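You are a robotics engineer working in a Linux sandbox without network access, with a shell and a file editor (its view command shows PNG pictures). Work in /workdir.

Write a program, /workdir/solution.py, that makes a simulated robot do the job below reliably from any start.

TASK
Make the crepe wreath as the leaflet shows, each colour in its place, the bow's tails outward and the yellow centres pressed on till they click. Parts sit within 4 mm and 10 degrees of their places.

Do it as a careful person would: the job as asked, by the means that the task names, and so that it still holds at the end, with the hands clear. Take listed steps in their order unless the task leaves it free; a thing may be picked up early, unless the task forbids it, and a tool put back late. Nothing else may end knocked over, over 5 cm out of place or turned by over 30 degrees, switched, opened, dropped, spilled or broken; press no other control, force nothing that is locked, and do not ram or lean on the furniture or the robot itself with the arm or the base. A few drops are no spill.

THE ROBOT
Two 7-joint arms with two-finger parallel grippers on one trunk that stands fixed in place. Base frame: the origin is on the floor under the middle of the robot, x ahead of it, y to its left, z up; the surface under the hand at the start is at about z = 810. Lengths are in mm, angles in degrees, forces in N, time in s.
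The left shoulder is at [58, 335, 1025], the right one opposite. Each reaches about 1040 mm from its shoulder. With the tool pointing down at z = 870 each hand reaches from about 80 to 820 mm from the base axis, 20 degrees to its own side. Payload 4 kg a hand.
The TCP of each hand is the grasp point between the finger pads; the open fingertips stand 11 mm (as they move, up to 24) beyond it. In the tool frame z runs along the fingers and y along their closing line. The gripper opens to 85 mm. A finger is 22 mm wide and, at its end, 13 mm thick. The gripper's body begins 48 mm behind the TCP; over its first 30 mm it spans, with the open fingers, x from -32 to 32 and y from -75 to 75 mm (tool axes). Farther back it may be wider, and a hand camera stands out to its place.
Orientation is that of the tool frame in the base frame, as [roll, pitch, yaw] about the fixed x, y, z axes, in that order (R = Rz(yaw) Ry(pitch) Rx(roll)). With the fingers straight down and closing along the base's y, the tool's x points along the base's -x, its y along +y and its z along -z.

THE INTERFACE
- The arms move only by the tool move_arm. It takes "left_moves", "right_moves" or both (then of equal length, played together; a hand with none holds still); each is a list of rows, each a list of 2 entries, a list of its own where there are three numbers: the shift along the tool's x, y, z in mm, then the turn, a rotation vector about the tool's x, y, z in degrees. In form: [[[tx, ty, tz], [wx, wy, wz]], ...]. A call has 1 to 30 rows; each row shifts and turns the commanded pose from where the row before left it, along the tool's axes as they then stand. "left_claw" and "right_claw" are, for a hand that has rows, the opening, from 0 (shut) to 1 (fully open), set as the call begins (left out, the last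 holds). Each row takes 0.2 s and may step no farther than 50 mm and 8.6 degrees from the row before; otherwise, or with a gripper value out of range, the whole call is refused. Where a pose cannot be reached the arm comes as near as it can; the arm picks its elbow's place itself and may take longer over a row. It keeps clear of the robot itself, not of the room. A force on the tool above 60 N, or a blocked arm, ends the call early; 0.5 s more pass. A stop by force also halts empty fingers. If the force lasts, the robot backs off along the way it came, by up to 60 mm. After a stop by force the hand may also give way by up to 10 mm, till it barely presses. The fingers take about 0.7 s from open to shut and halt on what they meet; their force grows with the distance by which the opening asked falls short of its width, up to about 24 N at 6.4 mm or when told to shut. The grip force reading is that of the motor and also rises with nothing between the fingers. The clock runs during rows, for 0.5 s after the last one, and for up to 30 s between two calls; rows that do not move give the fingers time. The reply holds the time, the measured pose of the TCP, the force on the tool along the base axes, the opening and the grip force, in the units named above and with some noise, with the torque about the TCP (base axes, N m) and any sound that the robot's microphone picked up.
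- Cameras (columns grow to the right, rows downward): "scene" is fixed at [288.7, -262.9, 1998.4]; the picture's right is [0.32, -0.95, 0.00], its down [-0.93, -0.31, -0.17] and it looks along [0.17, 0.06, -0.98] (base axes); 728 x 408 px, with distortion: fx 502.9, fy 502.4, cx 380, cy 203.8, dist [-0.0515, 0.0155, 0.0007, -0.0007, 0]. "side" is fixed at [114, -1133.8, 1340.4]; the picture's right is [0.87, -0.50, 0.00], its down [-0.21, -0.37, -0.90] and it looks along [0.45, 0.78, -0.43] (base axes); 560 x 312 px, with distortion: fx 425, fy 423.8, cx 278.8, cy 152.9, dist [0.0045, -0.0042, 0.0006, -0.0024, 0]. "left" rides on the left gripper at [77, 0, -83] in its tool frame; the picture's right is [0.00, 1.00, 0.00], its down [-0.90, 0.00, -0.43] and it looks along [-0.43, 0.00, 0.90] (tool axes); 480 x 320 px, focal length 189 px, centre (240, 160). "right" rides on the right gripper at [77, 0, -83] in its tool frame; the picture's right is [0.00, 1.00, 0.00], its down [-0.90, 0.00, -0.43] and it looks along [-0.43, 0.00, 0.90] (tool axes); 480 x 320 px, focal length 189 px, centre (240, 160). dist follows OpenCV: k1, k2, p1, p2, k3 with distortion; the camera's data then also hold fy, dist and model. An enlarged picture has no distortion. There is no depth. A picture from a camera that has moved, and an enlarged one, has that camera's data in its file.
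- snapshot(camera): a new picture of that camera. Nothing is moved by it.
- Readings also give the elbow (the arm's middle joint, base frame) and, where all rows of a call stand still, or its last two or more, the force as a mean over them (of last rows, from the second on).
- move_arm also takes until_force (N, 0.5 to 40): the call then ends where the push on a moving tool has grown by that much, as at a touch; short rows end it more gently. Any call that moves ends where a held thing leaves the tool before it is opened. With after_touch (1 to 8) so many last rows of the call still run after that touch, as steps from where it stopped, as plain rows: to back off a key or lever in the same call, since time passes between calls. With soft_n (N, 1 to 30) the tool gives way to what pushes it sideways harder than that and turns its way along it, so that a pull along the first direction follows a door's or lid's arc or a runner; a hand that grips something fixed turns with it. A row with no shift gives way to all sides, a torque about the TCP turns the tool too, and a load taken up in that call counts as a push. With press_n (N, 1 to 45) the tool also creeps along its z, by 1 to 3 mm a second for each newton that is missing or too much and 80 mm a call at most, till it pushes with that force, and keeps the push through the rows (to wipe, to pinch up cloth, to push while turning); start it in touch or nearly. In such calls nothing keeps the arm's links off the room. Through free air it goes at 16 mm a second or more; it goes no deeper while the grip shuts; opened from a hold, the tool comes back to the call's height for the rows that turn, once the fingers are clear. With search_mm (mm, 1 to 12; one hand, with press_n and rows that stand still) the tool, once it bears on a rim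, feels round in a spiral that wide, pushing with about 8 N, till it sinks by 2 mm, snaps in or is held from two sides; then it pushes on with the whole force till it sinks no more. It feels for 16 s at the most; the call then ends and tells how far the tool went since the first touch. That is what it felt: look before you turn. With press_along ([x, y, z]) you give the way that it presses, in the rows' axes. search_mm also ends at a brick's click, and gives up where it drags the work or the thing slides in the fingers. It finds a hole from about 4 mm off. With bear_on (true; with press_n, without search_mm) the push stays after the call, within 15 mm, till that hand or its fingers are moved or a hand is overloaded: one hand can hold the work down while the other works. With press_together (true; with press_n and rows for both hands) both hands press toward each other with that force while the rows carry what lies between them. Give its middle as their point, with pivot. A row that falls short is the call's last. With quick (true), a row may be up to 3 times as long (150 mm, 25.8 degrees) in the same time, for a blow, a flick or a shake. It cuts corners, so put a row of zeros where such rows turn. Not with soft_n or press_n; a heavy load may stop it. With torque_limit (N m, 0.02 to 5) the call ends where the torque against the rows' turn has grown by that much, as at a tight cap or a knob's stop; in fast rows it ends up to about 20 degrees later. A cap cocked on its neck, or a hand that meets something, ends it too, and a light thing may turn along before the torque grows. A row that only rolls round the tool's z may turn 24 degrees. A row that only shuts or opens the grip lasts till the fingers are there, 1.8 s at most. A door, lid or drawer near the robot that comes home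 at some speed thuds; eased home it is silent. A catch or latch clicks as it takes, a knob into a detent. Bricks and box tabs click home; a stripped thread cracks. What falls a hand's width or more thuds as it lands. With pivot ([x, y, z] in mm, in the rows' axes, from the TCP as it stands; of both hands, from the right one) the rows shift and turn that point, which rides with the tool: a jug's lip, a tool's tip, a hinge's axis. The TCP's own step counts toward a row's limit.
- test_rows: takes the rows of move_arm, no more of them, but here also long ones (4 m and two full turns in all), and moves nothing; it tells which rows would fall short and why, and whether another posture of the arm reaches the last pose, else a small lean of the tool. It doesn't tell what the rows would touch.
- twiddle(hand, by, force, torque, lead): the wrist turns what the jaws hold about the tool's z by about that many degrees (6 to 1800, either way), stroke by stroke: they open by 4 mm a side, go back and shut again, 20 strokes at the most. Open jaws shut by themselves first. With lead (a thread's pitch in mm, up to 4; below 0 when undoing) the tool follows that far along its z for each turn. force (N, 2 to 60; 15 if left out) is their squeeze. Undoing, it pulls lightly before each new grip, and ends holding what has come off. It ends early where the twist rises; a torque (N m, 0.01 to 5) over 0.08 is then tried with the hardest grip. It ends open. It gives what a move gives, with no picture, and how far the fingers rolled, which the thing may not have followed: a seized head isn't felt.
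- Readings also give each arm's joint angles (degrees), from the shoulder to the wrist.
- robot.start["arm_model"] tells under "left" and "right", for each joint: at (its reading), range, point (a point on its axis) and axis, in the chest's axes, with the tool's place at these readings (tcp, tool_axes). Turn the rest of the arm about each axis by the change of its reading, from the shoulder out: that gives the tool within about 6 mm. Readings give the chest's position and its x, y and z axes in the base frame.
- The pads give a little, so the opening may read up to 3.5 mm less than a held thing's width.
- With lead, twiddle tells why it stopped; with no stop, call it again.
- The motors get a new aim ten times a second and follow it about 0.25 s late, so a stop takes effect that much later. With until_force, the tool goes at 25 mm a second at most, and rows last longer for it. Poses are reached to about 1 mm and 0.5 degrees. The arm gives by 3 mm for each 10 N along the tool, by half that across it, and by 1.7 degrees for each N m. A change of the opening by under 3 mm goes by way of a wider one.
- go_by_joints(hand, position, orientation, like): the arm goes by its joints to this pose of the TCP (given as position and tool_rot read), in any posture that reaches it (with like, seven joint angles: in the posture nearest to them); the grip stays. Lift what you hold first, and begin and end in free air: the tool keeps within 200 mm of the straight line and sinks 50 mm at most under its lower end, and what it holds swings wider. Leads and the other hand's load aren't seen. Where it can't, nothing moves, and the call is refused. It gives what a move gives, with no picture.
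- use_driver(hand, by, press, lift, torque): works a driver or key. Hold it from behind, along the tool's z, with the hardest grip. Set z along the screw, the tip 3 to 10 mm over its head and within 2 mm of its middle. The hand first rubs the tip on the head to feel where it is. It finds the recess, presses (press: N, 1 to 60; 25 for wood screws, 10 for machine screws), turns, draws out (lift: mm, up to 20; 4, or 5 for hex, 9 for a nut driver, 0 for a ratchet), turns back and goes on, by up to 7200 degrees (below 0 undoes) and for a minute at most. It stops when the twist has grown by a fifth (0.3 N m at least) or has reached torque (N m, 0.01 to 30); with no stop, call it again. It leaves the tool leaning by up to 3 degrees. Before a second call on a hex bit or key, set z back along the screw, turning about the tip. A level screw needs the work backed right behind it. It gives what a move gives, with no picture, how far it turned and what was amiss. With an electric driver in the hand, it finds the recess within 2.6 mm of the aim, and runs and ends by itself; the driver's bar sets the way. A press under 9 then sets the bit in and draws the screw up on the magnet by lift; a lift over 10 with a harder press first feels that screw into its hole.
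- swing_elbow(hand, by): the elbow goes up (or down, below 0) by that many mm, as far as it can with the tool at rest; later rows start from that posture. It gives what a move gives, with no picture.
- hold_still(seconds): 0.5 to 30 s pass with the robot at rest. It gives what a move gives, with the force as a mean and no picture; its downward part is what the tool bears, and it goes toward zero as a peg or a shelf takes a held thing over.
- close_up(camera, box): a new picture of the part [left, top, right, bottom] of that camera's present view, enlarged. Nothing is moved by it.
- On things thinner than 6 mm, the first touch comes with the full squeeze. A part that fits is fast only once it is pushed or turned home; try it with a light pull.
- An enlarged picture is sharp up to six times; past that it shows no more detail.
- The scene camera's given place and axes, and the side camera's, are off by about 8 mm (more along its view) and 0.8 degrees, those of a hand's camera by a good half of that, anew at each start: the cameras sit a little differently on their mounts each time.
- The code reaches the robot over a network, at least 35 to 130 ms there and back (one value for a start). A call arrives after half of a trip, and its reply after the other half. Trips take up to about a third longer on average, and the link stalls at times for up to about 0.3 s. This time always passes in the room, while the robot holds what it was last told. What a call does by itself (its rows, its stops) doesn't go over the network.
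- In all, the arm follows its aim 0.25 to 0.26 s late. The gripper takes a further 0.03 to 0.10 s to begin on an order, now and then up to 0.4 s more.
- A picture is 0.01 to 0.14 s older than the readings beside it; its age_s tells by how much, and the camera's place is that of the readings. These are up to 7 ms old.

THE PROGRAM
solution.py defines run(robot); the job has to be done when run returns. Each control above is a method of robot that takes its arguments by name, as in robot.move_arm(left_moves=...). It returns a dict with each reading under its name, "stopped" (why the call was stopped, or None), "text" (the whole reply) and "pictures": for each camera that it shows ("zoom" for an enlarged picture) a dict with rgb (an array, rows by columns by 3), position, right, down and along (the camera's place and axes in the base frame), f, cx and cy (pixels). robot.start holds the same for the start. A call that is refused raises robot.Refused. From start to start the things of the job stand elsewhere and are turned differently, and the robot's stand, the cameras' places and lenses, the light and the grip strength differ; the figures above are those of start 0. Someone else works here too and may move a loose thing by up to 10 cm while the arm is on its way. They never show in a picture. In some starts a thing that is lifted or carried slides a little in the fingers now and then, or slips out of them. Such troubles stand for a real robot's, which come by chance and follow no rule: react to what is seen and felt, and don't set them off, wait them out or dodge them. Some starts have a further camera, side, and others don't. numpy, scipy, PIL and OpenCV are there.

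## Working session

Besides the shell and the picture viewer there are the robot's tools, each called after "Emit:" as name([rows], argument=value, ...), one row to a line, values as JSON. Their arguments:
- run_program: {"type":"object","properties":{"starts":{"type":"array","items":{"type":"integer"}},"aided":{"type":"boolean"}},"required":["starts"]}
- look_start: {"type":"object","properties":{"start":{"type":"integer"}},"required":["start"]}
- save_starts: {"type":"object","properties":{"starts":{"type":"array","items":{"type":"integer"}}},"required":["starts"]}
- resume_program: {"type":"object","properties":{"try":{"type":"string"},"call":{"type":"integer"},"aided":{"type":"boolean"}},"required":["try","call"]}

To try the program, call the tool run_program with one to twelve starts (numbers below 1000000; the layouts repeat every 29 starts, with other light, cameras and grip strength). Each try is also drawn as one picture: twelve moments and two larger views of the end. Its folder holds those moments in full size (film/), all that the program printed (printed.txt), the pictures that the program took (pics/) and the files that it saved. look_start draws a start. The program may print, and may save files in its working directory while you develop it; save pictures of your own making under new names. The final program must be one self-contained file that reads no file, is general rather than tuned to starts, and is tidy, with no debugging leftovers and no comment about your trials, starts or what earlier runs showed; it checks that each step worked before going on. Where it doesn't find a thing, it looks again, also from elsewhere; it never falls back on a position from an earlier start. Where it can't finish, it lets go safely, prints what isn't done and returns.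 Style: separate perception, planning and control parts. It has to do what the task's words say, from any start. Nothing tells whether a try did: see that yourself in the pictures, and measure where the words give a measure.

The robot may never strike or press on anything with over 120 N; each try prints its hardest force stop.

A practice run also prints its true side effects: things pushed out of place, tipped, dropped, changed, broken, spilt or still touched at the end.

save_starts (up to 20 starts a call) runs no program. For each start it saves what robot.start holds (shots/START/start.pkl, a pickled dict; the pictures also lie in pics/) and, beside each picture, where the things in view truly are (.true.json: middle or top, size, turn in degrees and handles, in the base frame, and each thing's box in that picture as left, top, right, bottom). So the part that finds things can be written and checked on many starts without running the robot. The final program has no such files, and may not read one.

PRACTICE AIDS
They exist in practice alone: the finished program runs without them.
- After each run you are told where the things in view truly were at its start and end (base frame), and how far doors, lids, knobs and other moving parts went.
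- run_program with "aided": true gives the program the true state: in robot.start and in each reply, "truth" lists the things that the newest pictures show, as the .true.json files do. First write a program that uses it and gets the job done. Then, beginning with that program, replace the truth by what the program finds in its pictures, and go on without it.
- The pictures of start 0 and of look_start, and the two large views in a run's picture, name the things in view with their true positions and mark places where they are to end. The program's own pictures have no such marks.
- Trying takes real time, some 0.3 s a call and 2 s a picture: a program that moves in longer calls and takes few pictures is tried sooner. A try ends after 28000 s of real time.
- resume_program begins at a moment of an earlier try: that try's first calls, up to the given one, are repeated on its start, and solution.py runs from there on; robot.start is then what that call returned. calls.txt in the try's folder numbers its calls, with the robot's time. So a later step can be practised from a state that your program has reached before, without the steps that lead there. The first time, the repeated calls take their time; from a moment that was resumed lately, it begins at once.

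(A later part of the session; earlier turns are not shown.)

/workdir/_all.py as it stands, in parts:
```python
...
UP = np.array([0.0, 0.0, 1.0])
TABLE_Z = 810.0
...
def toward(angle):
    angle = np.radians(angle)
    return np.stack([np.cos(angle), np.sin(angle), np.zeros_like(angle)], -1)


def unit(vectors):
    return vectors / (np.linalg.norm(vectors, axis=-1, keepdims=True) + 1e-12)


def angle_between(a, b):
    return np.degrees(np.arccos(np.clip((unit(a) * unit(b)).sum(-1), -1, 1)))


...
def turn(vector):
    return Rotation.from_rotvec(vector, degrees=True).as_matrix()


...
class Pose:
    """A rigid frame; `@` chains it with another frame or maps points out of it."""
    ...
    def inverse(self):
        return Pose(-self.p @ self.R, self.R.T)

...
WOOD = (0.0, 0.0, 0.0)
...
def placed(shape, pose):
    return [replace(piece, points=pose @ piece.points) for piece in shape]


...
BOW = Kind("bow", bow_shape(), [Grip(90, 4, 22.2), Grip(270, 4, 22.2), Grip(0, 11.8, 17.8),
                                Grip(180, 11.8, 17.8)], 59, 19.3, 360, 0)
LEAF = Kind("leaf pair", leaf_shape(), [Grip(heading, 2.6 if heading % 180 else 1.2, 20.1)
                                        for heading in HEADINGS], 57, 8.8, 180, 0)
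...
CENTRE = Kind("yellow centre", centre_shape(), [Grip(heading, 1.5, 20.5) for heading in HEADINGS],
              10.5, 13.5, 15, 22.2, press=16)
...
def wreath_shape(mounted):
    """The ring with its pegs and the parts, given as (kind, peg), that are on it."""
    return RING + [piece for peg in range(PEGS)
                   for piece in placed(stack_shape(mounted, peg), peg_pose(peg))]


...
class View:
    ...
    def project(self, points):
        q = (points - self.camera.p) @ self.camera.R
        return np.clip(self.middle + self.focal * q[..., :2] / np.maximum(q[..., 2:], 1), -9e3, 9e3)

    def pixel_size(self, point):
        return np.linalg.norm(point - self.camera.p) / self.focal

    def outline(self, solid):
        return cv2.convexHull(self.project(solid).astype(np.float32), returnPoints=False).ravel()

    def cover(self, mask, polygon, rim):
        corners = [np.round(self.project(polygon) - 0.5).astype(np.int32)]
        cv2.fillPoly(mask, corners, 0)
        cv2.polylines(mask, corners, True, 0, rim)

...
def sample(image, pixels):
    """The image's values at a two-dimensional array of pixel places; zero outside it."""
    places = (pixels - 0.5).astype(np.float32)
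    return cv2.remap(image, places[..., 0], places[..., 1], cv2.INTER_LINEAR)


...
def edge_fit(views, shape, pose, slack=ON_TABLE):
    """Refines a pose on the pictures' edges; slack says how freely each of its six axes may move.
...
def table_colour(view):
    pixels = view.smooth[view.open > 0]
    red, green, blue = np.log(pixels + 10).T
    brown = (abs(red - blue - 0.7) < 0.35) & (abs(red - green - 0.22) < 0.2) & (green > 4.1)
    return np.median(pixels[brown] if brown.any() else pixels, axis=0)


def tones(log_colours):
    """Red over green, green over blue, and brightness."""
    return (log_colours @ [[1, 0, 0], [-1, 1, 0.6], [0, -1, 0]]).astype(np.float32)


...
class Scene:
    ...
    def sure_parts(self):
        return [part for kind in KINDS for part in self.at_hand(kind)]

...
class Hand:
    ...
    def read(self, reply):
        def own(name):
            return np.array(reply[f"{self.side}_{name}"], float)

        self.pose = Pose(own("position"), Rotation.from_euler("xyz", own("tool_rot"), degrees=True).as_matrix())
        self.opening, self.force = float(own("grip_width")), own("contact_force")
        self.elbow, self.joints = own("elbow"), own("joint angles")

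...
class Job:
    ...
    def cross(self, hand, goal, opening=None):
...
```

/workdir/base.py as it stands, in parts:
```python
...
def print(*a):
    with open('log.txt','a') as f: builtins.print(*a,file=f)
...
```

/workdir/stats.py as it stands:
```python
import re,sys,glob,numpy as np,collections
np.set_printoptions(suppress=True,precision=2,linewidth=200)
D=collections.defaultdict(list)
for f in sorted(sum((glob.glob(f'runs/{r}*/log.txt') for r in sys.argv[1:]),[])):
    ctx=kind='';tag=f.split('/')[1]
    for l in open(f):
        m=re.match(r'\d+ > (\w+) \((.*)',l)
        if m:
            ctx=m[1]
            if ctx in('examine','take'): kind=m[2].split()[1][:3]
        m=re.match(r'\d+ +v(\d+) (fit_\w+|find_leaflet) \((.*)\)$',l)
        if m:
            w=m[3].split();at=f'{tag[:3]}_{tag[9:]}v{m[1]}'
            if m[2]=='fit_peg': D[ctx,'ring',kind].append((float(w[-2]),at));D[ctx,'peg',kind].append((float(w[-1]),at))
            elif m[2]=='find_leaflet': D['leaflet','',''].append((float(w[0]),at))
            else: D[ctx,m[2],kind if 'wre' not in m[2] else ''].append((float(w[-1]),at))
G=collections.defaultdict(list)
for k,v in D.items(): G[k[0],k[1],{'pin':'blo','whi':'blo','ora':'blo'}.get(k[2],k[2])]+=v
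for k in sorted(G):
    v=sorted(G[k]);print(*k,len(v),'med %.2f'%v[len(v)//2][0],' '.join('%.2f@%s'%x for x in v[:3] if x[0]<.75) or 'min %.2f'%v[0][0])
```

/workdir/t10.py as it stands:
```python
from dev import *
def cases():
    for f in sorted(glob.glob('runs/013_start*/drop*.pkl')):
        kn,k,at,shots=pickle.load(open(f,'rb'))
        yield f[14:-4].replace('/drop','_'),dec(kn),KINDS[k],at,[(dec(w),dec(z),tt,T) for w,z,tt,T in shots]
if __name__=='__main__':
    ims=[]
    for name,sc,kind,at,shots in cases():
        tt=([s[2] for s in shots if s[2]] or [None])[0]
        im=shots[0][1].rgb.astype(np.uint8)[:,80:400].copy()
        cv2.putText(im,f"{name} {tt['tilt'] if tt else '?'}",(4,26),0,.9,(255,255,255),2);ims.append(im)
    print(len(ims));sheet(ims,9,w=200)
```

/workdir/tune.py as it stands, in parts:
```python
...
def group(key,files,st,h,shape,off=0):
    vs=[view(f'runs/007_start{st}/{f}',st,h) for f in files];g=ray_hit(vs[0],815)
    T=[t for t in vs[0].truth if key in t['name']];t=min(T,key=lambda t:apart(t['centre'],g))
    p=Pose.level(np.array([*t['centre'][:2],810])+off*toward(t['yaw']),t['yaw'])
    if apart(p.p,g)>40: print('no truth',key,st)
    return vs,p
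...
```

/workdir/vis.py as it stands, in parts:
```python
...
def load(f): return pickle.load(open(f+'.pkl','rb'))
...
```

View /workdir/m.png

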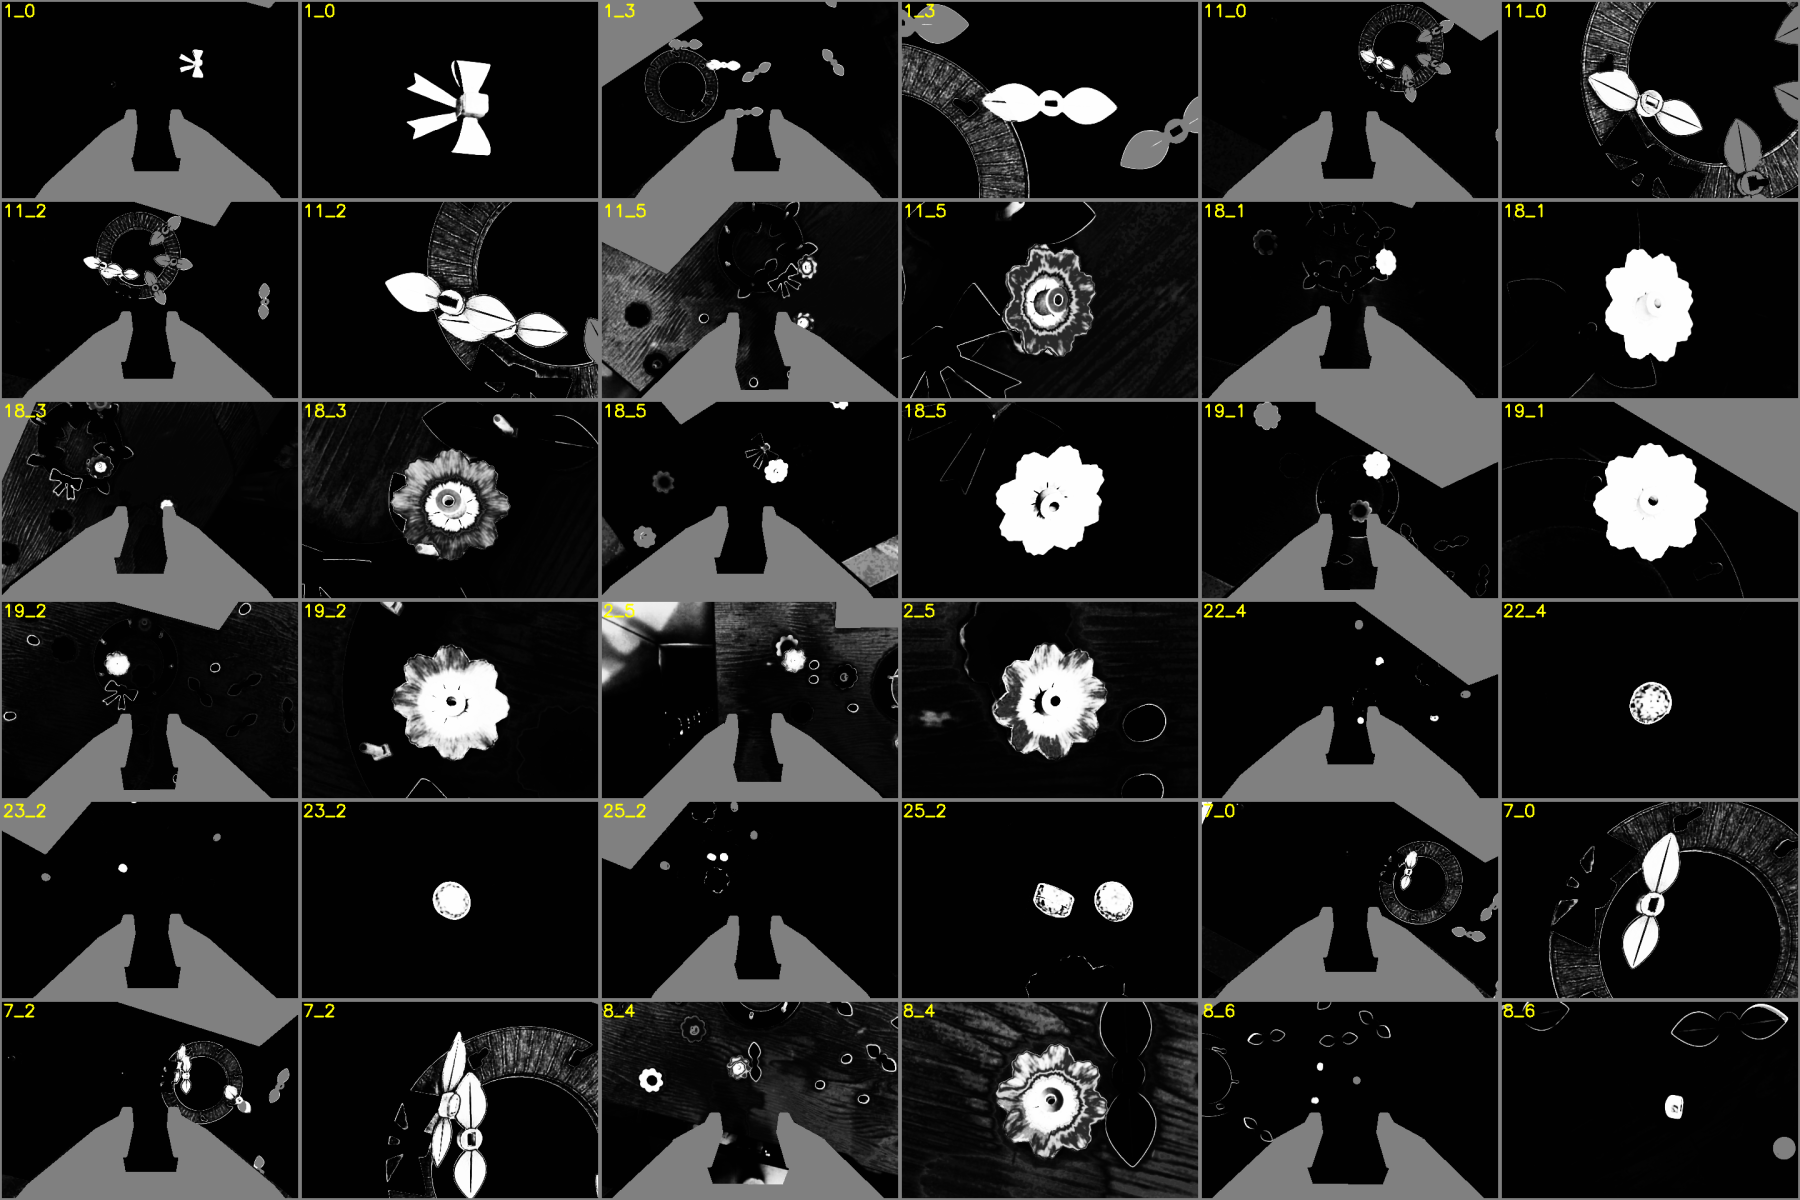

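```bash
cd /workdir; cat > fallen.py <<'E'
from dev import *
from t10 import cases
import time

def known_pieces(sc):
    return placed(wreath_shape(sc.mounted), sc.ring) + [piece for part in sc.sure_parts() for piece in placed(part.kind.shape, part.pose)]

def colour_evidence(view, kind, known):
    """Per pixel, 1 where a kind's colours explain it better than the known pieces do, down to -1."""
    table = table_colour(view) + 10
    tone = tones(np.log((view.smooth + 10) / table))

    def mismatch(colour, glare=0.5):
        shades = tones(np.minimum(colour + np.arange(-0.45, glare, 0.15)[:, None], np.log(265 / table)))
        return np.sqrt(np.min([cv2.transform((tone - shade) ** 2, np.ones((1, 3))) for shade in shades], axis=0))

    expected = np.minimum(mismatch(WOOD, 0.1), 0.4)
    for colour in {piece.colour for piece in known} - {None, WOOD}:
        elsewhere = np.ones_like(view.open)
        for points in [piece.points for piece in known if piece.colour == colour]:
            if (view.camera.inverse() @ points)[:, 2].min() > 20:
                view.cover(elsewhere, points[view.outline(points)], int(5 / view.pixel_size(points[0])) + 3)
        expected = np.minimum(expected, mismatch(colour) + elsewhere)
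    own = np.min([mismatch(piece.colour) for piece in kind.shape if piece.colour], axis=0)
    return (np.tanh((expected - own) / 0.06) * view.open).astype(np.float32)

def skin(shape, count=160):
    """Points on a shape's coloured surface, with outward normals as long as the area each stands for."""
    random, corners, normals = np.random.default_rng(0), [], []
    for piece in shape:
        if piece.colour and piece.sharp:
            hull = ConvexHull(np.vstack([piece.points, piece.points - 0.1 * UP]))
            corners.append(hull.points[hull.simplices])
            normals.append(hull.equations[:, :3])
    corners, normals = np.vstack(corners), np.vstack(normals)
    areas = np.linalg.norm(np.cross(corners[:, 1] - corners[:, 0], corners[:, 2] - corners[:, 0]), axis=1) / 2
    chosen = np.searchsorted(np.cumsum(areas), (np.arange(count) + 0.5) / count * areas.sum())
    points = np.einsum("nk,nki->ni", random.dirichlet([1, 1, 1], count), corners[chosen])
    return points, normals[chosen] * areas.sum() / count

def cover_scores(views, maps, points, normals, places, turns):
    """For each pose, the evidence that its silhouette covers, in square mm a view."""
    scores = 0
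    world = places[:, None] + points @ turns.transpose(0, 2, 1)
    for view, evidence in zip(views, maps):
        facing = np.einsum("ni,nij->nj", unit(view.camera.p - places), turns) @ normals.T
        scores = scores + (sample(evidence, view.project(world)) * facing.clip(min=0)).sum(1)
    return scores / len(views)

def rough_poses(views, maps, kind, point, tracks=12):
    points, normals = skin(kind.shape, 400)
    middle = np.array([0, 0, kind.height / 2])
    random = np.random.default_rng(0)
    count = 3000
    places = np.r_[point[:2], TABLE_Z + 25] + random.uniform(-1, 1, (count, 3)) * [20, 20, 22]
    lean = random.normal(size=(count, 3)) * [1, 1, 0] * (70 if kind is CENTRE else 18)
    turns = turn(lean) @ turn(random.uniform(0, 360, (count, 1)) * UP)
    for step in np.geomspace(5, 0.4, 14):
        soft = [cv2.GaussianBlur(e, (0, 0), 0.6 * step / v.pixel_size(point)) for v, e in zip(views, maps)]
        scores = cover_scores(views, soft, points - middle, normals, places, turns)
        if len(scores) == count: best = np.argsort(-scores)[:tracks]
        else: best = scores.reshape(tracks, -1).argmax(1) + np.arange(tracks) * 60
        places, turns, scores = places[best], turns[best], scores[best]
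        out = [(s, Pose(p - R @ middle, R)) for s, p, R in zip(scores, places, turns)]
        noise = random.normal(size=(tracks, 60, 6)) * step * np.r_[1, 1, 1, [70 / kind.radius] * 3] * random.uniform(0.1, 1, (tracks, 60, 1))
        noise[:, 0] = 0
        places = (places[:, None] + noise[..., :3]).reshape(-1, 3)
        turns = turn(noise[..., 3:].reshape(-1, 3)) @ np.repeat(turns, 60, 0)
    return sorted(out, key=lambda o: -o[0]), np.clip(normals[:, 2], 0, None).sum()

def middle(kind,pose): return pose@np.array([19.6 if kind is BOW else 0,0,kind.height/2])
def truth_of(shots): return ([s[2] for s in shots if s[2]] or [None])[-1]
if __name__=='__main__':
    R={}
    for name,sc,kind,at,shots in cases():
        tt=truth_of(shots)
        if not tt or not all(s[2] for s in shots): print(name,kind.name,'no truth');continue
        t0=time.time();vs=[s[1] for s in shots];maps=[colour_evidence(v,kind,known_pieces(sc)) for v in vs];t1=time.time()
        c=np.array(tt['centre']);g=c-(19.6*toward(np.array(tt['yaw'],float)) if kind is BOW else 0)
        out,A=rough_poses(vs,maps,kind,g+[7,-6,0]);s,p=out[0]
        sep=max(angle_between(a.camera.p-c,b.camera.p-c) for a in vs for b in vs)
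        print(name,kind.name[:6],'tilt',tt['tilt'],'-> %.0f'%p.lean,'err',np.round(middle(kind,p)-c,1),'cover %.2f'%(s/A),'sep %.0f'%sep,'%.1f %.1fs'%(t1-t0,time.time()-t1))
        R[name]=[(s,p.p,p.R) for s,p in out]
    pickle.dump(R,open('rough.pkl','wb'))
E
time python fallen.py
```

```text
1_0 bow tilt 13 -> 15 err [-1.   0.4 -0.8] cover 0.84 sep 27 1.4 2.2s
1_1 leaf p tilt 0 -> 24 err [-2.1  2.4 -1.9] cover 0.88 sep 25 1.0 2.3s
1_3 leaf p tilt 9 -> 24 err [-1.   2.6 -2.5] cover 0.87 sep 30 1.1 2.3s
11_0 leaf p tilt 16 -> 12 err [ 0.1  2.6 -4.2] cover 0.69 sep 27 1.2 2.3s
11_2 leaf p tilt 6 -> 16 err [ -0.9   3.6 -10.1] cover 0.73 sep 33 1.1 2.1s
11_5 orange tilt 16 -> 15 err [-0.3 -3.5 -8.4] cover 0.62 sep 32 0.9 2.4s
18_1 white  tilt 23 -> 21 err [-0.7 -0.4 -6.7] cover 0.73 sep 27 1.1 2.3s
18_3 orange tilt 12 -> 10 err [ 1.1  0.7 -4.4] cover 0.70 sep 33 1.1 2.4s
18_5 pink b tilt 27 -> 18 err [  2.   -0.7 -11.8] cover 0.80 sep 27 0.9 2.4s
19_0 pink b tilt 0 -> 3 err [ 1.3 -1.1 -3.9] cover 0.81 sep 27 1.0 2.3s
19_1 white  tilt 0 -> 10 err [  2.6   0.  -12.4] cover 0.88 sep 28 1.0 2.4s
19_2 orange tilt 14 -> 15 err [ 2.   1.1 -9.8] cover 0.84 sep 27 1.0 2.4s
19_3 yellow centre no truth
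19_4 yellow tilt 0 -> 38 err [-0.4  1.4  1.2] cover 0.77 sep 32 0.9 2.2s
19_5 yellow centre no truth
2_0 bow tilt 7 -> 6 err [ 0.2 -0.4 -1. ] cover 0.87 sep 30 1.2 2.4s
2_4 white  tilt 13 -> 12 err [ 1.9 -2.  -8.1] cover 0.78 sep 29 1.0 2.5s
2_5 orange tilt 7 -> 7 err [  3.5  -1.1 -10.2] cover 0.84 sep 27 0.9 2.3s
2_6 yellow centre no truth
2_7 yellow tilt 0 -> 123 err [-0.1 -0.9 -1.2] cover 0.93 sep 25 0.9 2.4s
22_2 yellow centre no truth
22_3 yellow centre no truth
22_4 yellow tilt 6 -> 51 err [-0.2 -0.8 -0.7] cover 0.83 sep 28 1.1 2.4s
22_5 yellow tilt 0 -> 41 err [-1.7 -1.4 -0.7] cover 0.92 sep 26 1.0 2.5s
23_1 yellow centre no truth
23_2 yellow tilt 0 -> 164 err [ 0.3 -0.4 -2.2] cover 0.92 sep 32 0.8 2.6s
23_3 yellow centre no truth
25_0 yellow tilt 0 -> 52 err [-0.9 -1.2  0.6] cover 0.77 sep 26 1.0 2.2s
25_2 yellow tilt 88 -> 88 err [-0.9 -0.3  0.8] cover 0.56 sep 30 1.1 2.7s
4_0 bow tilt 4 -> 3 err [-0.  -0.2 -3.5] cover 0.85 sep 28 1.2 2.4s
4_1 leaf p tilt 0 -> 22 err [-0.2  1.7 -3.4] cover 0.88 sep 25 1.0 2.3s
4_2 pink b tilt 0 -> 4 err [ 2.5  0.2 -8.1] cover 0.84 sep 28 1.0 2.4s
4_3 white  tilt 0 -> 6 err [ 0.3  0.4 -8.4] cover 0.85 sep 28 0.9 2.8s
4_4 orange tilt 0 -> 1 err [  2.1  -1.1 -11.3] cover 0.74 sep 28 1.0 2.8s
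4_5 yellow centre no truth
4_6 yellow centre no truth
4_7 leaf p tilt 0 -> 9 err [-1.6  0.6 -0.8] cover 0.78 sep 26 1.1 2.3s
4_8 yellow centre no truth
7_0 leaf p tilt 170 -> 26 err [-0.2  1.2  0.1] cover 0.66 sep 28 1.2 2.4s
7_1 leaf p tilt 0 -> 15 err [-0.7  0.3 -2.7] cover 0.82 sep 26 1.1 2.3s
7_2 leaf p tilt 51 -> 11 err [-22.2 -27.7 -12.2] cover 0.68 sep 31 1.1 2.3s
8_2 pink b tilt 0 -> 8 err [-0.2 -1.8 -6.9] cover 0.81 sep 28 0.9 2.1s
8_4 orange tilt 0 -> 7 err [  2.3   0.4 -10. ] cover 0.77 sep 26 0.9 2.1s
8_5 yellow centre no truth
8_6 yellow centre no truth
8_8 yellow centre no truth
real	1m54.922s
user	2m42.806s
sys	0m6.882s
```

```bash
cd /workdir; python - <<'E'
import re
s=open('fallen.py').read()
a=s.index('def skin');b=s.index('def cover_scores')
s=s[:a]+'''def skin(shape, count=160):
    """Points on a shape's coloured surface, with outward normals as long as the area each stands for."""
    triangles = []
    for piece in shape:
        points, middle = piece.points, piece.points.mean(0)
        if piece.colour and piece.solid:
            hull = ConvexHull(points)
            for corners, plane in zip(points[hull.simplices], hull.equations):
                outward = np.cross(corners[1] - corners[0], corners[2] - corners[0]) @ plane[:3] > 0
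                triangles.append(corners if outward else corners[::-1])
        elif piece.colour and piece.sharp:
            fan = [(middle, a, b) for a, b in zip(points, np.roll(points, 1, 0))]
            triangles += fan + [corners[::-1] for corners in fan]
    triangles = np.array(triangles)
    normals = np.cross(triangles[:, 1] - triangles[:, 0], triangles[:, 2] - triangles[:, 0]) / 2
    areas = np.cumsum(np.linalg.norm(normals, axis=1))
    chosen = np.searchsorted(areas, (np.arange(count) + 0.5) / count * areas[-1])
    weights = np.random.default_rng(0).dirichlet([1, 1, 1], count)
    return np.einsum("nk,nki->ni", weights, triangles[chosen]), unit(normals[chosen]) * areas[-1] / count

'''+s[b:]
s=s.replace('''        facing = np.einsum("ni,nij->nj", unit(view.camera.p - places), turns) @ normals.T
''','''        sights = view.camera.p - places
        sights = unit(sights) * (sights[0] ** 2).sum() / (sights ** 2).sum(1, keepdims=True)
        facing = np.einsum("ni,nij->nj", sights, turns) @ normals.T
''')
s=s.replace("skin(kind.shape, 400)","skin(kind.shape, 600)")
open('fallen.py','w').write(s)
E
OMP_NUM_THREADS=1 python fallen.py | grep -v truth
```

```text
1_0 bow tilt 13 -> 14 err [-1.   0.8 -1.8] cover 0.84 sep 27 1.3 2.8s
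1_1 leaf p tilt 0 -> 8 err [-2.  -0.5  1.2] cover 0.89 sep 25 0.9 2.7s
1_3 leaf p tilt 9 -> 15 err [-1.   0.2  1.8] cover 0.87 sep 30 0.9 2.7s
11_0 leaf p tilt 16 -> 35 err [-1.7  1.8  1.3] cover 0.69 sep 27 0.9 2.7s
11_2 leaf p tilt 6 -> 12 err [-1.4  2.3  1.7] cover 0.72 sep 33 1.0 2.7s
11_5 orange tilt 16 -> 15 err [ 0.9 -1.2 -1.5] cover 0.69 sep 32 0.8 2.7s
18_1 white  tilt 23 -> 22 err [-2.4  0.3  1.5] cover 0.78 sep 27 0.9 2.7s
18_3 orange tilt 12 -> 14 err [-0.3 -0.  -1.6] cover 0.78 sep 33 0.9 2.7s
18_5 pink b tilt 27 -> 24 err [ 0.2  0.3 -1.6] cover 0.88 sep 27 0.9 2.7s
19_0 pink b tilt 0 -> 1 err [-0.9  0.8  0.8] cover 0.89 sep 27 0.8 2.4s
19_1 white  tilt 0 -> 4 err [-0.   0.  -1.1] cover 0.94 sep 28 0.8 2.7s
19_2 orange tilt 14 -> 11 err [-0.3  0.3 -0. ] cover 0.92 sep 27 0.8 2.7s
19_4 yellow tilt 0 -> 54 err [-1.4 -0.   0.9] cover 0.76 sep 32 0.5 2.1s
2_0 bow tilt 7 -> 10 err [-1.  -0.8  0.1] cover 0.96 sep 30 0.8 2.1s
2_4 white  tilt 13 -> 11 err [-0.   0.1  0.3] cover 0.85 sep 29 0.6 2.4s
2_5 orange tilt 7 -> 4 err [0.3 0.5 0.4] cover 0.89 sep 27 0.7 2.3s
2_7 yellow tilt 0 -> 52 err [-2.8 -1.1  1.4] cover 0.89 sep 25 0.4 2.2s
22_4 yellow tilt 6 -> 62 err [-1.8 -0.1  0.2] cover 0.82 sep 28 0.6 2.1s
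22_5 yellow tilt 0 -> 24 err [-0.1 -0.3  0.6] cover 0.91 sep 26 0.7 2.1s
23_2 yellow tilt 0 -> 51 err [-0.7 -1.6  3.7] cover 0.92 sep 32 0.5 2.0s
25_0 yellow tilt 0 -> 51 err [-0.4 -1.5  1.8] cover 0.73 sep 26 0.7 2.2s
25_2 yellow tilt 88 -> 86 err [-1.   0.   2.2] cover 0.51 sep 30 0.6 2.1s
4_0 bow tilt 4 -> 3 err [-0.  -0.6 -1. ] cover 0.88 sep 28 0.7 2.1s
4_1 leaf p tilt 0 -> 19 err [-0.8  1.1 -0.6] cover 0.91 sep 25 0.7 2.3s
4_2 pink b tilt 0 -> 4 err [-0.3  0.3 -0.6] cover 0.92 sep 28 0.7 2.1s
4_3 white  tilt 0 -> 3 err [-1.3  0.4  1. ] cover 0.91 sep 28 0.6 2.1s
4_4 orange tilt 0 -> 1 err [-0.8  0.2  0. ] cover 0.79 sep 28 0.6 2.2s
4_7 leaf p tilt 0 -> 7 err [-0.8  1.   1.3] cover 0.81 sep 26 0.6 2.1s
7_0 leaf p tilt 170 -> 10 err [-0.6 -0.3  2.3] cover 0.68 sep 28 0.7 2.2s
7_1 leaf p tilt 0 -> 12 err [-0.7 -0.5 -1.3] cover 0.81 sep 26 0.6 2.0s
7_2 leaf p tilt 51 -> 16 err [-20.1 -28.3 -14.2] cover 0.56 sep 31 0.7 2.0s
8_2 pink b tilt 0 -> 1 err [0.7 0.3 0.6] cover 0.90 sep 28 0.6 2.0s
8_4 orange tilt 0 -> 5 err [0.1 0.4 1.6] cover 0.84 sep 26 0.6 2.2s
```

```bash
cd /workdir; cat > t11.py <<'E'
from fallen import *
R=pickle.load(open('rough.pkl','rb'))
def tumbled(kind,pose,by):
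    mid=kind.height/2*UP;T=turn(by);return pose@Pose(mid-T@mid,T)
def starts(kind,pose):
    if kind is CENTRE:
        mid=pose@(kind.height/2*UP)
        bys=[(0,0,0),(180,0,0)]+[l*toward(np.array(h,float)) for l in (40,90,140) for h in range(0,360,45)]
        return [tumbled(kind,Pose(mid-kind.height/2*UP),b) for b in bys]
    if kind is LEAF: return [tumbled(kind,pose,(r+f,0,0)) for r in (-24,-12,0,12,24) for f in (0,180)]
    return [tumbled(kind,pose,b) for b in [(0,0,0),(6,0,0),(-6,0,0),(0,6,0),(0,-6,0)]]
def polish(vs,kind,p):
    sl=np.array([5,5,5,15,15,15.])
    p,sh=edge_fit(vs,kind.shape,p,sl);p,sh=edge_fit(vs,kind.shape,p,sl)
    own=[edge_fit([v],kind.shape,p,np.array([.5,.5,.5,.01,.01,.01]))[1][0] for v in vs]
    return p,np.mean(sh),np.mean(own)
if __name__=='__main__':
  ims=[]
  for name,sc,kind,at,shots in cases():
    if name not in R or (len(sys.argv)>1 and kind.name[0] not in sys.argv[1]): continue
    tt=truth_of(shots);vs=[s[1] for s in shots];c=np.array(tt['centre']);t0=time.time()
    F=sorted([polish(vs,kind,p) for p in starts(kind,Pose(*R[name][0][1:]))],key=lambda f:-f[2]);p=F[0][0]
    alt=[f for f in F if angle_between(f[0].R[:,2],p.R[:,2])>25][:1]
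    print(name,kind.name[:6],'tilt',tt['tilt'],'-> %.0f'%p.lean,'err',np.round(middle(kind,p)-c,1),'sh %.2f %.2f'%F[0][1:],*['alt %.0f %.2f %.2f'%(f[0].lean,*f[1:]) for f in alt],'%.1fs'%(time.time()-t0),flush=True)
E
(OMP_NUM_THREADS=1 python t11.py ly > a.txt &  OMP_NUM_THREADS=1 python t11.py bwop > b.txt; wait); cat a.txt b.txt
```

```text
1_1 leaf p tilt 0 -> 1 err [-1.2  0.1 -1.1] sh 0.83 0.97 alt 177 0.73 0.78 6.0s
1_3 leaf p tilt 9 -> 9 err [-0.8  0.7 -0.3] sh 0.96 0.98 alt 167 0.65 0.71 4.6s
11_0 leaf p tilt 16 -> 15 err [ 0.5  0.6 -0.2] sh 0.99 1.00 alt 169 0.55 0.61 8.3s
11_2 leaf p tilt 6 -> 6 err [ 0.6  0.  -0.9] sh 0.89 0.95 alt 175 0.68 0.79 8.1s
19_4 yellow tilt 0 -> 2 err [ 0.1 -0.  -0.8] sh 0.78 0.83 alt 176 0.66 0.72 18.8s
2_7 yellow tilt 0 -> 3 err [-1.1 -0.3  0.7] sh 0.84 0.91 alt 57 0.77 0.86 17.5s
22_4 yellow tilt 6 -> 7 err [-0.8  0.2  0.6] sh 0.99 0.99 alt 173 0.82 0.80 15.4s
22_5 yellow tilt 0 -> 4 err [-0.8 -0.7 -1.1] sh 0.86 0.83 alt 177 0.69 0.78 20.0s
23_2 yellow tilt 0 -> 1 err [ 1.  -0.2  0.1] sh 0.92 0.99 alt 40 0.76 0.77 19.9s
25_0 yellow tilt 0 -> 5 err [ 0.5  0.1 -0.2] sh 0.80 0.90 alt 53 0.66 0.79 20.7s
25_2 yellow tilt 88 -> 87 err [-0.1 -0.2  0.1] sh 0.89 0.90 alt 58 0.52 0.53 18.0s
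4_1 leaf p tilt 0 -> 1 err [ 0.   0.6 -0.9] sh 0.97 0.99 alt 178 0.83 0.83 5.3s
4_7 leaf p tilt 0 -> 1 err [-0.9  0.6  0.7] sh 0.98 0.99 alt 176 0.85 0.86 3.8s
7_0 leaf p tilt 170 -> 170 err [-0.8 -0.3 -0.7] sh 0.97 0.97 alt 9 0.62 0.65 4.9s
7_1 leaf p tilt 0 -> 1 err [-0.9 -0.3  0.1] sh 0.94 0.94 alt 176 0.77 0.77 6.0s
7_2 leaf p tilt 51 -> 170 err [-20.8 -28.1 -17. ] sh 0.92 0.94 alt 9 0.72 0.76 6.2s
1_0 bow tilt 13 -> 14 err [-1.4  0.1  0.3] sh 0.91 0.91 2.3s
11_5 orange tilt 16 -> 15 err [ 0.9 -0.8 -0.3] sh 0.95 0.96 1.7s
18_1 white  tilt 23 -> 23 err [-1.9  0.2  0.7] sh 0.97 0.99 1.1s
18_3 orange tilt 12 -> 12 err [-0.4  0.1 -0.2] sh 0.94 0.97 1.6s
18_5 pink b tilt 27 -> 27 err [-0.3  0.6 -0.3] sh 0.95 0.95 1.5s
19_0 pink b tilt 0 -> 0 err [-0.6  0.4  0.6] sh 0.98 0.99 1.6s
19_1 white  tilt 0 -> 1 err [ 0.4 -0.1 -1.6] sh 0.98 0.99 2.1s
19_2 orange tilt 14 -> 13 err [ 0.1  0.2 -0.4] sh 0.99 1.00 1.7s
2_0 bow tilt 7 -> 8 err [-0.5 -0.5  0.2] sh 0.91 0.93 1.9s
2_4 white  tilt 13 -> 12 err [ 0.1 -0.1 -0.6] sh 0.96 0.99 1.9s
2_5 orange tilt 7 -> 7 err [0.3 0.2 0.3] sh 0.99 0.99 1.8s
4_0 bow tilt 4 -> 4 err [-0.3  0.1 -1. ] sh 0.90 0.89 2.4s
4_2 pink b tilt 0 -> 1 err [-0.1 -0.1 -0. ] sh 0.97 0.98 2.1s
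4_3 white  tilt 0 -> 1 err [-1.2  0.2  0.6] sh 0.99 1.00 1.5s
4_4 orange tilt 0 -> 0 err [-0.6 -0.1  0. ] sh 0.97 1.00 2.2s
8_2 pink b tilt 0 -> 1 err [0.5 0.  0.3] sh 0.97 0.98 1.9s
8_4 orange tilt 0 -> 1 err [ 0.6 -0.  -0.5] sh 0.97 0.99 2.2s
```

```bash
cd /workdir; cat >> stats.py <<'E'
if 1:
    for k in sorted(G):
        if k[0] in('examine','take'):
            v=np.array([x[0] for x in G[k]]);print(*k,np.percentile(v,[1,3,10,25]))
E
python stats.py 012 014; awk '$1>=1336' runs/014_start28/log.txt | cut -c1-200 | grep -A4 'set_down (' | head -40
```

```text
examine fit_lying blo 151 med 1.00 0.13@014_103v087 0.16@014_49v151 0.19@014_49v085
examine fit_lying bow 32 med 0.92 0.11@012_7v017 0.20@014_101v017
examine fit_lying lea 150 med 0.98 0.08@014_48v025 0.18@012_1v031 0.30@012_4v048
examine fit_lying yel 135 med 0.79 0.54@012_18v147 0.54@014_100v031 0.54@014_100v154
find_key fit_wreath  10 med 0.87 min 0.82
find_wreath fit_wreath  51 med 0.90 min 0.85
inspect fit_lying blo 133 med 0.97 min 0.93
inspect fit_lying bow 22 med 0.93 min 0.89
inspect fit_lying lea 132 med 0.84 0.66@012_4v037
inspect fit_lying yel 124 med 1.00 min 0.96
inspect peg blo 133 med 0.90 0.46@014_49v117 0.50@014_49v122 0.50@014_49v127
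inspect peg bow 22 med 0.93 min 0.89
inspect peg lea 132 med 0.86 0.70@012_4v036
inspect peg yel 124 med 0.90 0.45@012_16v154 0.52@014_103v181 0.61@012_23v140
inspect ring blo 133 med 0.79 0.51@012_1v110 0.52@012_23v098 0.53@014_49v122
inspect ring bow 22 med 0.92 min 0.86
inspect ring lea 132 med 0.79 0.50@014_54v060 0.53@012_19v061 0.56@012_25v054
inspect ring yel 124 med 0.78 0.56@012_4v125 0.57@012_1v152 0.58@012_1v145
leaflet   46 med 0.90 0.52@014_100v001
sight_load fit_held blo 121 med 0.92 min 0.82
sight_load fit_held bow 24 med 0.82 0.74@014_49v017
sight_load fit_held lea 121 med 0.87 0.71@014_103v036 0.72@014_48v049 0.73@014_48v030
sight_load fit_held yel 128 med 1.00 0.69@014_28v169
sight_load peg blo 61 med 0.85 min 0.77
sight_load peg bow 12 med 0.89 0.73@014_48v018
sight_load peg lea 60 med 0.86 0.70@014_103v072 0.71@014_102v033 0.71@014_28v026
sight_load peg yel 64 med 0.93 0.19@014_28v190 0.48@014_103v179 0.51@014_28v198
sight_load ring blo 61 med 0.83 0.54@014_54v111 0.69@014_100v109 0.71@014_28v104
sight_load ring bow 12 med 0.94 min 0.78
sight_load ring lea 60 med 0.90 0.60@014_102v049 0.66@014_100v045
sight_load ring yel 64 med 0.83 0.26@014_28v190 0.36@014_28v173 0.48@014_28v214
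sight_peg fit_held blo 76 med 0.92 0.30@012_1v104 0.35@012_20v103 0.41@012_23v092
sight_peg fit_held bow 12 med 0.89 min 0.75
sight_peg fit_held lea 73 med 0.86 0.60@012_1v064 0.63@012_19v045 0.67@012_1v050
sight_peg fit_held yel 72 med 1.00 min 0.93
sight_peg peg blo 73 med 0.84 min 0.75
sight_peg peg bow 12 med 0.89 min 0.79
sight_peg peg lea 73 med 0.85 0.61@012_18v039 0.62@012_1v065 0.66@012_22v060
sight_peg peg yel 72 med 0.91 min 0.75
sight_peg ring blo 73 med 0.78 0.57@012_25v100 0.61@012_16v099 0.62@012_20v108
sight_peg ring bow 12 med 0.94 min 0.88
sight_peg ring lea 73 med 0.88 0.66@012_18v046 0.67@012_1v065 0.67@012_1v067
sight_peg ring yel 72 med 0.81 0.56@012_23v139 0.58@012_7v121 0.61@012_7v114
take fit_lying blo 144 med 0.81 0.42@012_1v086 0.44@014_101v095 0.58@012_23v109
take fit_lying bow 28 med 0.90 min 0.80
take fit_lying lea 142 med 0.80 0.58@012_11v037 0.61@012_2v040 0.62@014_28v070
take fit_lying yel 135 med 0.96 0.55@012_18v128 0.58@014_48v150 0.61@012_25v137
examine fit_lying blo [0.17 0.92 0.95 0.97]
examine fit_lying bow [0.14 0.19 0.87 0.9 ]
examine fit_lying lea [0.24 0.93 0.96 0.98]
examine fit_lying yel [0.54 0.57 0.64 0.71]
take fit_lying blo [0.5  0.6  0.72 0.76]
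take fit_lying bow [0.82 0.85 0.86 0.87]
take fit_lying lea [0.61 0.63 0.68 0.73]
take fit_lying yel [0.59 0.74 0.82 0.89]
1362 > set_down (right right) 
1364       #737 move r 5  [493.1 -50.4 888.7  29.8   0.1] F [0.2, -0.3, 0.0] w 20.3 j [ 22  37 -16  85  11  58 -12] 
1367       #738 move r 16 {'until_force': 3.5} [490.8 -51.6 834.3  29.8   0.1] F [0.2, 0.7, 0.1] w 20.3 j [ 23  41 -15  89  13  50 -13] stopped in row 13 (right hand): the force on the tool changed by
1368       #739 move r 4  [490.8 -51.8 898.6  29.8   0.2] F [-0.1, -0.6, -0.3] w 20.3 j [ 22  36 -16  85  11  59 -12] 
1370       #740 move r 8  [ 356.5  -54.  1027.4   44.8   20. ] F [0.3, -0.4, 0.3] w 20.3 j [ 16   2 -26 111   0  46   1] 
--
1376 > set_down (right right) 
1378       #744 move r 6  [342.5 -51.7 889.8  45.1   0.4] F [0.0, 0.5, -0.3] w 20.3 j [ 27  25 -23 109  13  47 -12] 
1381       #745 move r 16 {'until_force': 3.5} [342.7 -52.2 833.9  45.1   0.4] F [-0.5, -0.3, 1.6] w 20.3 j [ 29  30 -20 113  16  38 -15] stopped in row 13 (right hand): the force on the tool changed 
1382       #746 move r 4  [342.9 -51.9 898.6  45.    0.5] F [0.4, -0.4, 0.3] w 20.3 j [ 26  24 -23 108  12  49 -11] 
1385       #747 move r 8  [ 303.6 -196.3 1066.4   29.9   19.8] F [-0.3, 0.4, -1.0] w 20.3 j [ 10 -18 -11 120  -7  58  11] 
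--
1389 > set_down (right right) 
1392       #751 move r 8  [ 368.8 -102.3  888.9   29.7    0.2] F [-0.8, -1.5, 0.4] w 20.3 j [ 19  23 -21 111  11  46 -18] 
1395       #752 move r 16 {'until_force': 3.5} [ 366.8 -101.2  834.2   29.7    0.2] F [-0.3, 0.0, 1.1] w 20.3 j [ 22  29 -19 115  15  37 -21] stopped in row 13 (right hand): the force on the tool chan
1396       #753 move r 4  [ 367.6 -101.8  898.    29.7    0.2] F [0.0, -0.5, -0.3] w 20.3 j [ 19  22 -21 110  11  48 -17] 
1399       #754 move r 10  [ 208.6 -138.6 1104.3   60.1   19.9] F [0.2, -0.8, -0.3] w 20.3 j [ 16 -25 -14 116 -16  71  33] 
--
1403 > set_down (right right) 
1405       #757 move r 9  [318.  -52.5 888.   44.5   0.1] F [0.3, 0.4, 0.4] w 20.3 j [ 25  24 -29 112  16  47 -19] 
1408       #758 move r 16 {'until_force': 3.5} [318.8 -53.  834.3  44.5  -0. ] F [-0.6, -0.7, 0.9] w 20.3 j [ 28  30 -25 115  21  38 -23] stopped in row 13 (right hand): the force on the tool changed 
1410       #759 move r 4  [318.4 -52.9 897.9  44.6   0.3] F [-0.6, -0.7, 0.0] w 20.3 j [ 24  23 -30 111  15  48 -17] 
1412       #760 move r 8  [ 280.1 -183.4 1027.2   30.2   20. ] F [1.2, -1.0, -0.4] w 20.3 j [  7 -20 -17 128 -10  51  10] 
--
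1412 > set_down (right right) 
1418       #762 move r 7  [ 367.7 -101.   890.2   30.     0.2] F [0.6, 0.5, -0.7] w 20.3 j [ 15  24 -27 111  14  47 -21] 
1421       #763 move r 16 {'until_force': 3.5} [ 367.7 -101.   834.3   30.     0.1] F [-0.9, -0.9, 0.6] w 20.3 j [ 19  30 -23 115  18  38 -24] stopped in row 13 (right hand): the force on the tool cha
1423       #764 move r 4  [ 367.2 -101.3  897.7   30.     0.2] F [-0.5, -0.1, -0.1] w 20.3 j [ 15  23 -27 110  13  48 -20] 
1425       #765 move r 8  [ 217.6 -100.3 1065.7   44.9   20. ] F [0.4, 0.2, 0.0] w 20.3 j [ 15 -21 -28 119 -12  59   5] 
--
1425 > set_down (right right) 
1430       #767 move r 8  [317.9 -52.1 889.   44.6   0.3] F [-0.2, 0.6, -0.1] w 20.3 j [ 21  25 -34 112  18  47 -21] 
1434       #768 move r 16 {'until_force': 3.5} [318.7 -52.1 834.2  44.6   0.3] F [-0.6, 0.5, 0.5] w 20.3 j [ 25  31 -29 115  24  38 -25] stopped in row 13 (right hand): the force on the tool changed b
1435       #769 move r 4  [318.  -51.7 898.2  44.6  -0. ] F [0.3, 0.3, -0.6] w 20.3 j [ 21  24 -34 111  17  49 -20] 
1438       #770 move r 9  [ 279.9 -209.2 1103.7   30.2   19.8] F [-0.2, 0.3, 0.0] w 20.3 j [  0 -24 -13 116 -11  69  18] 
```

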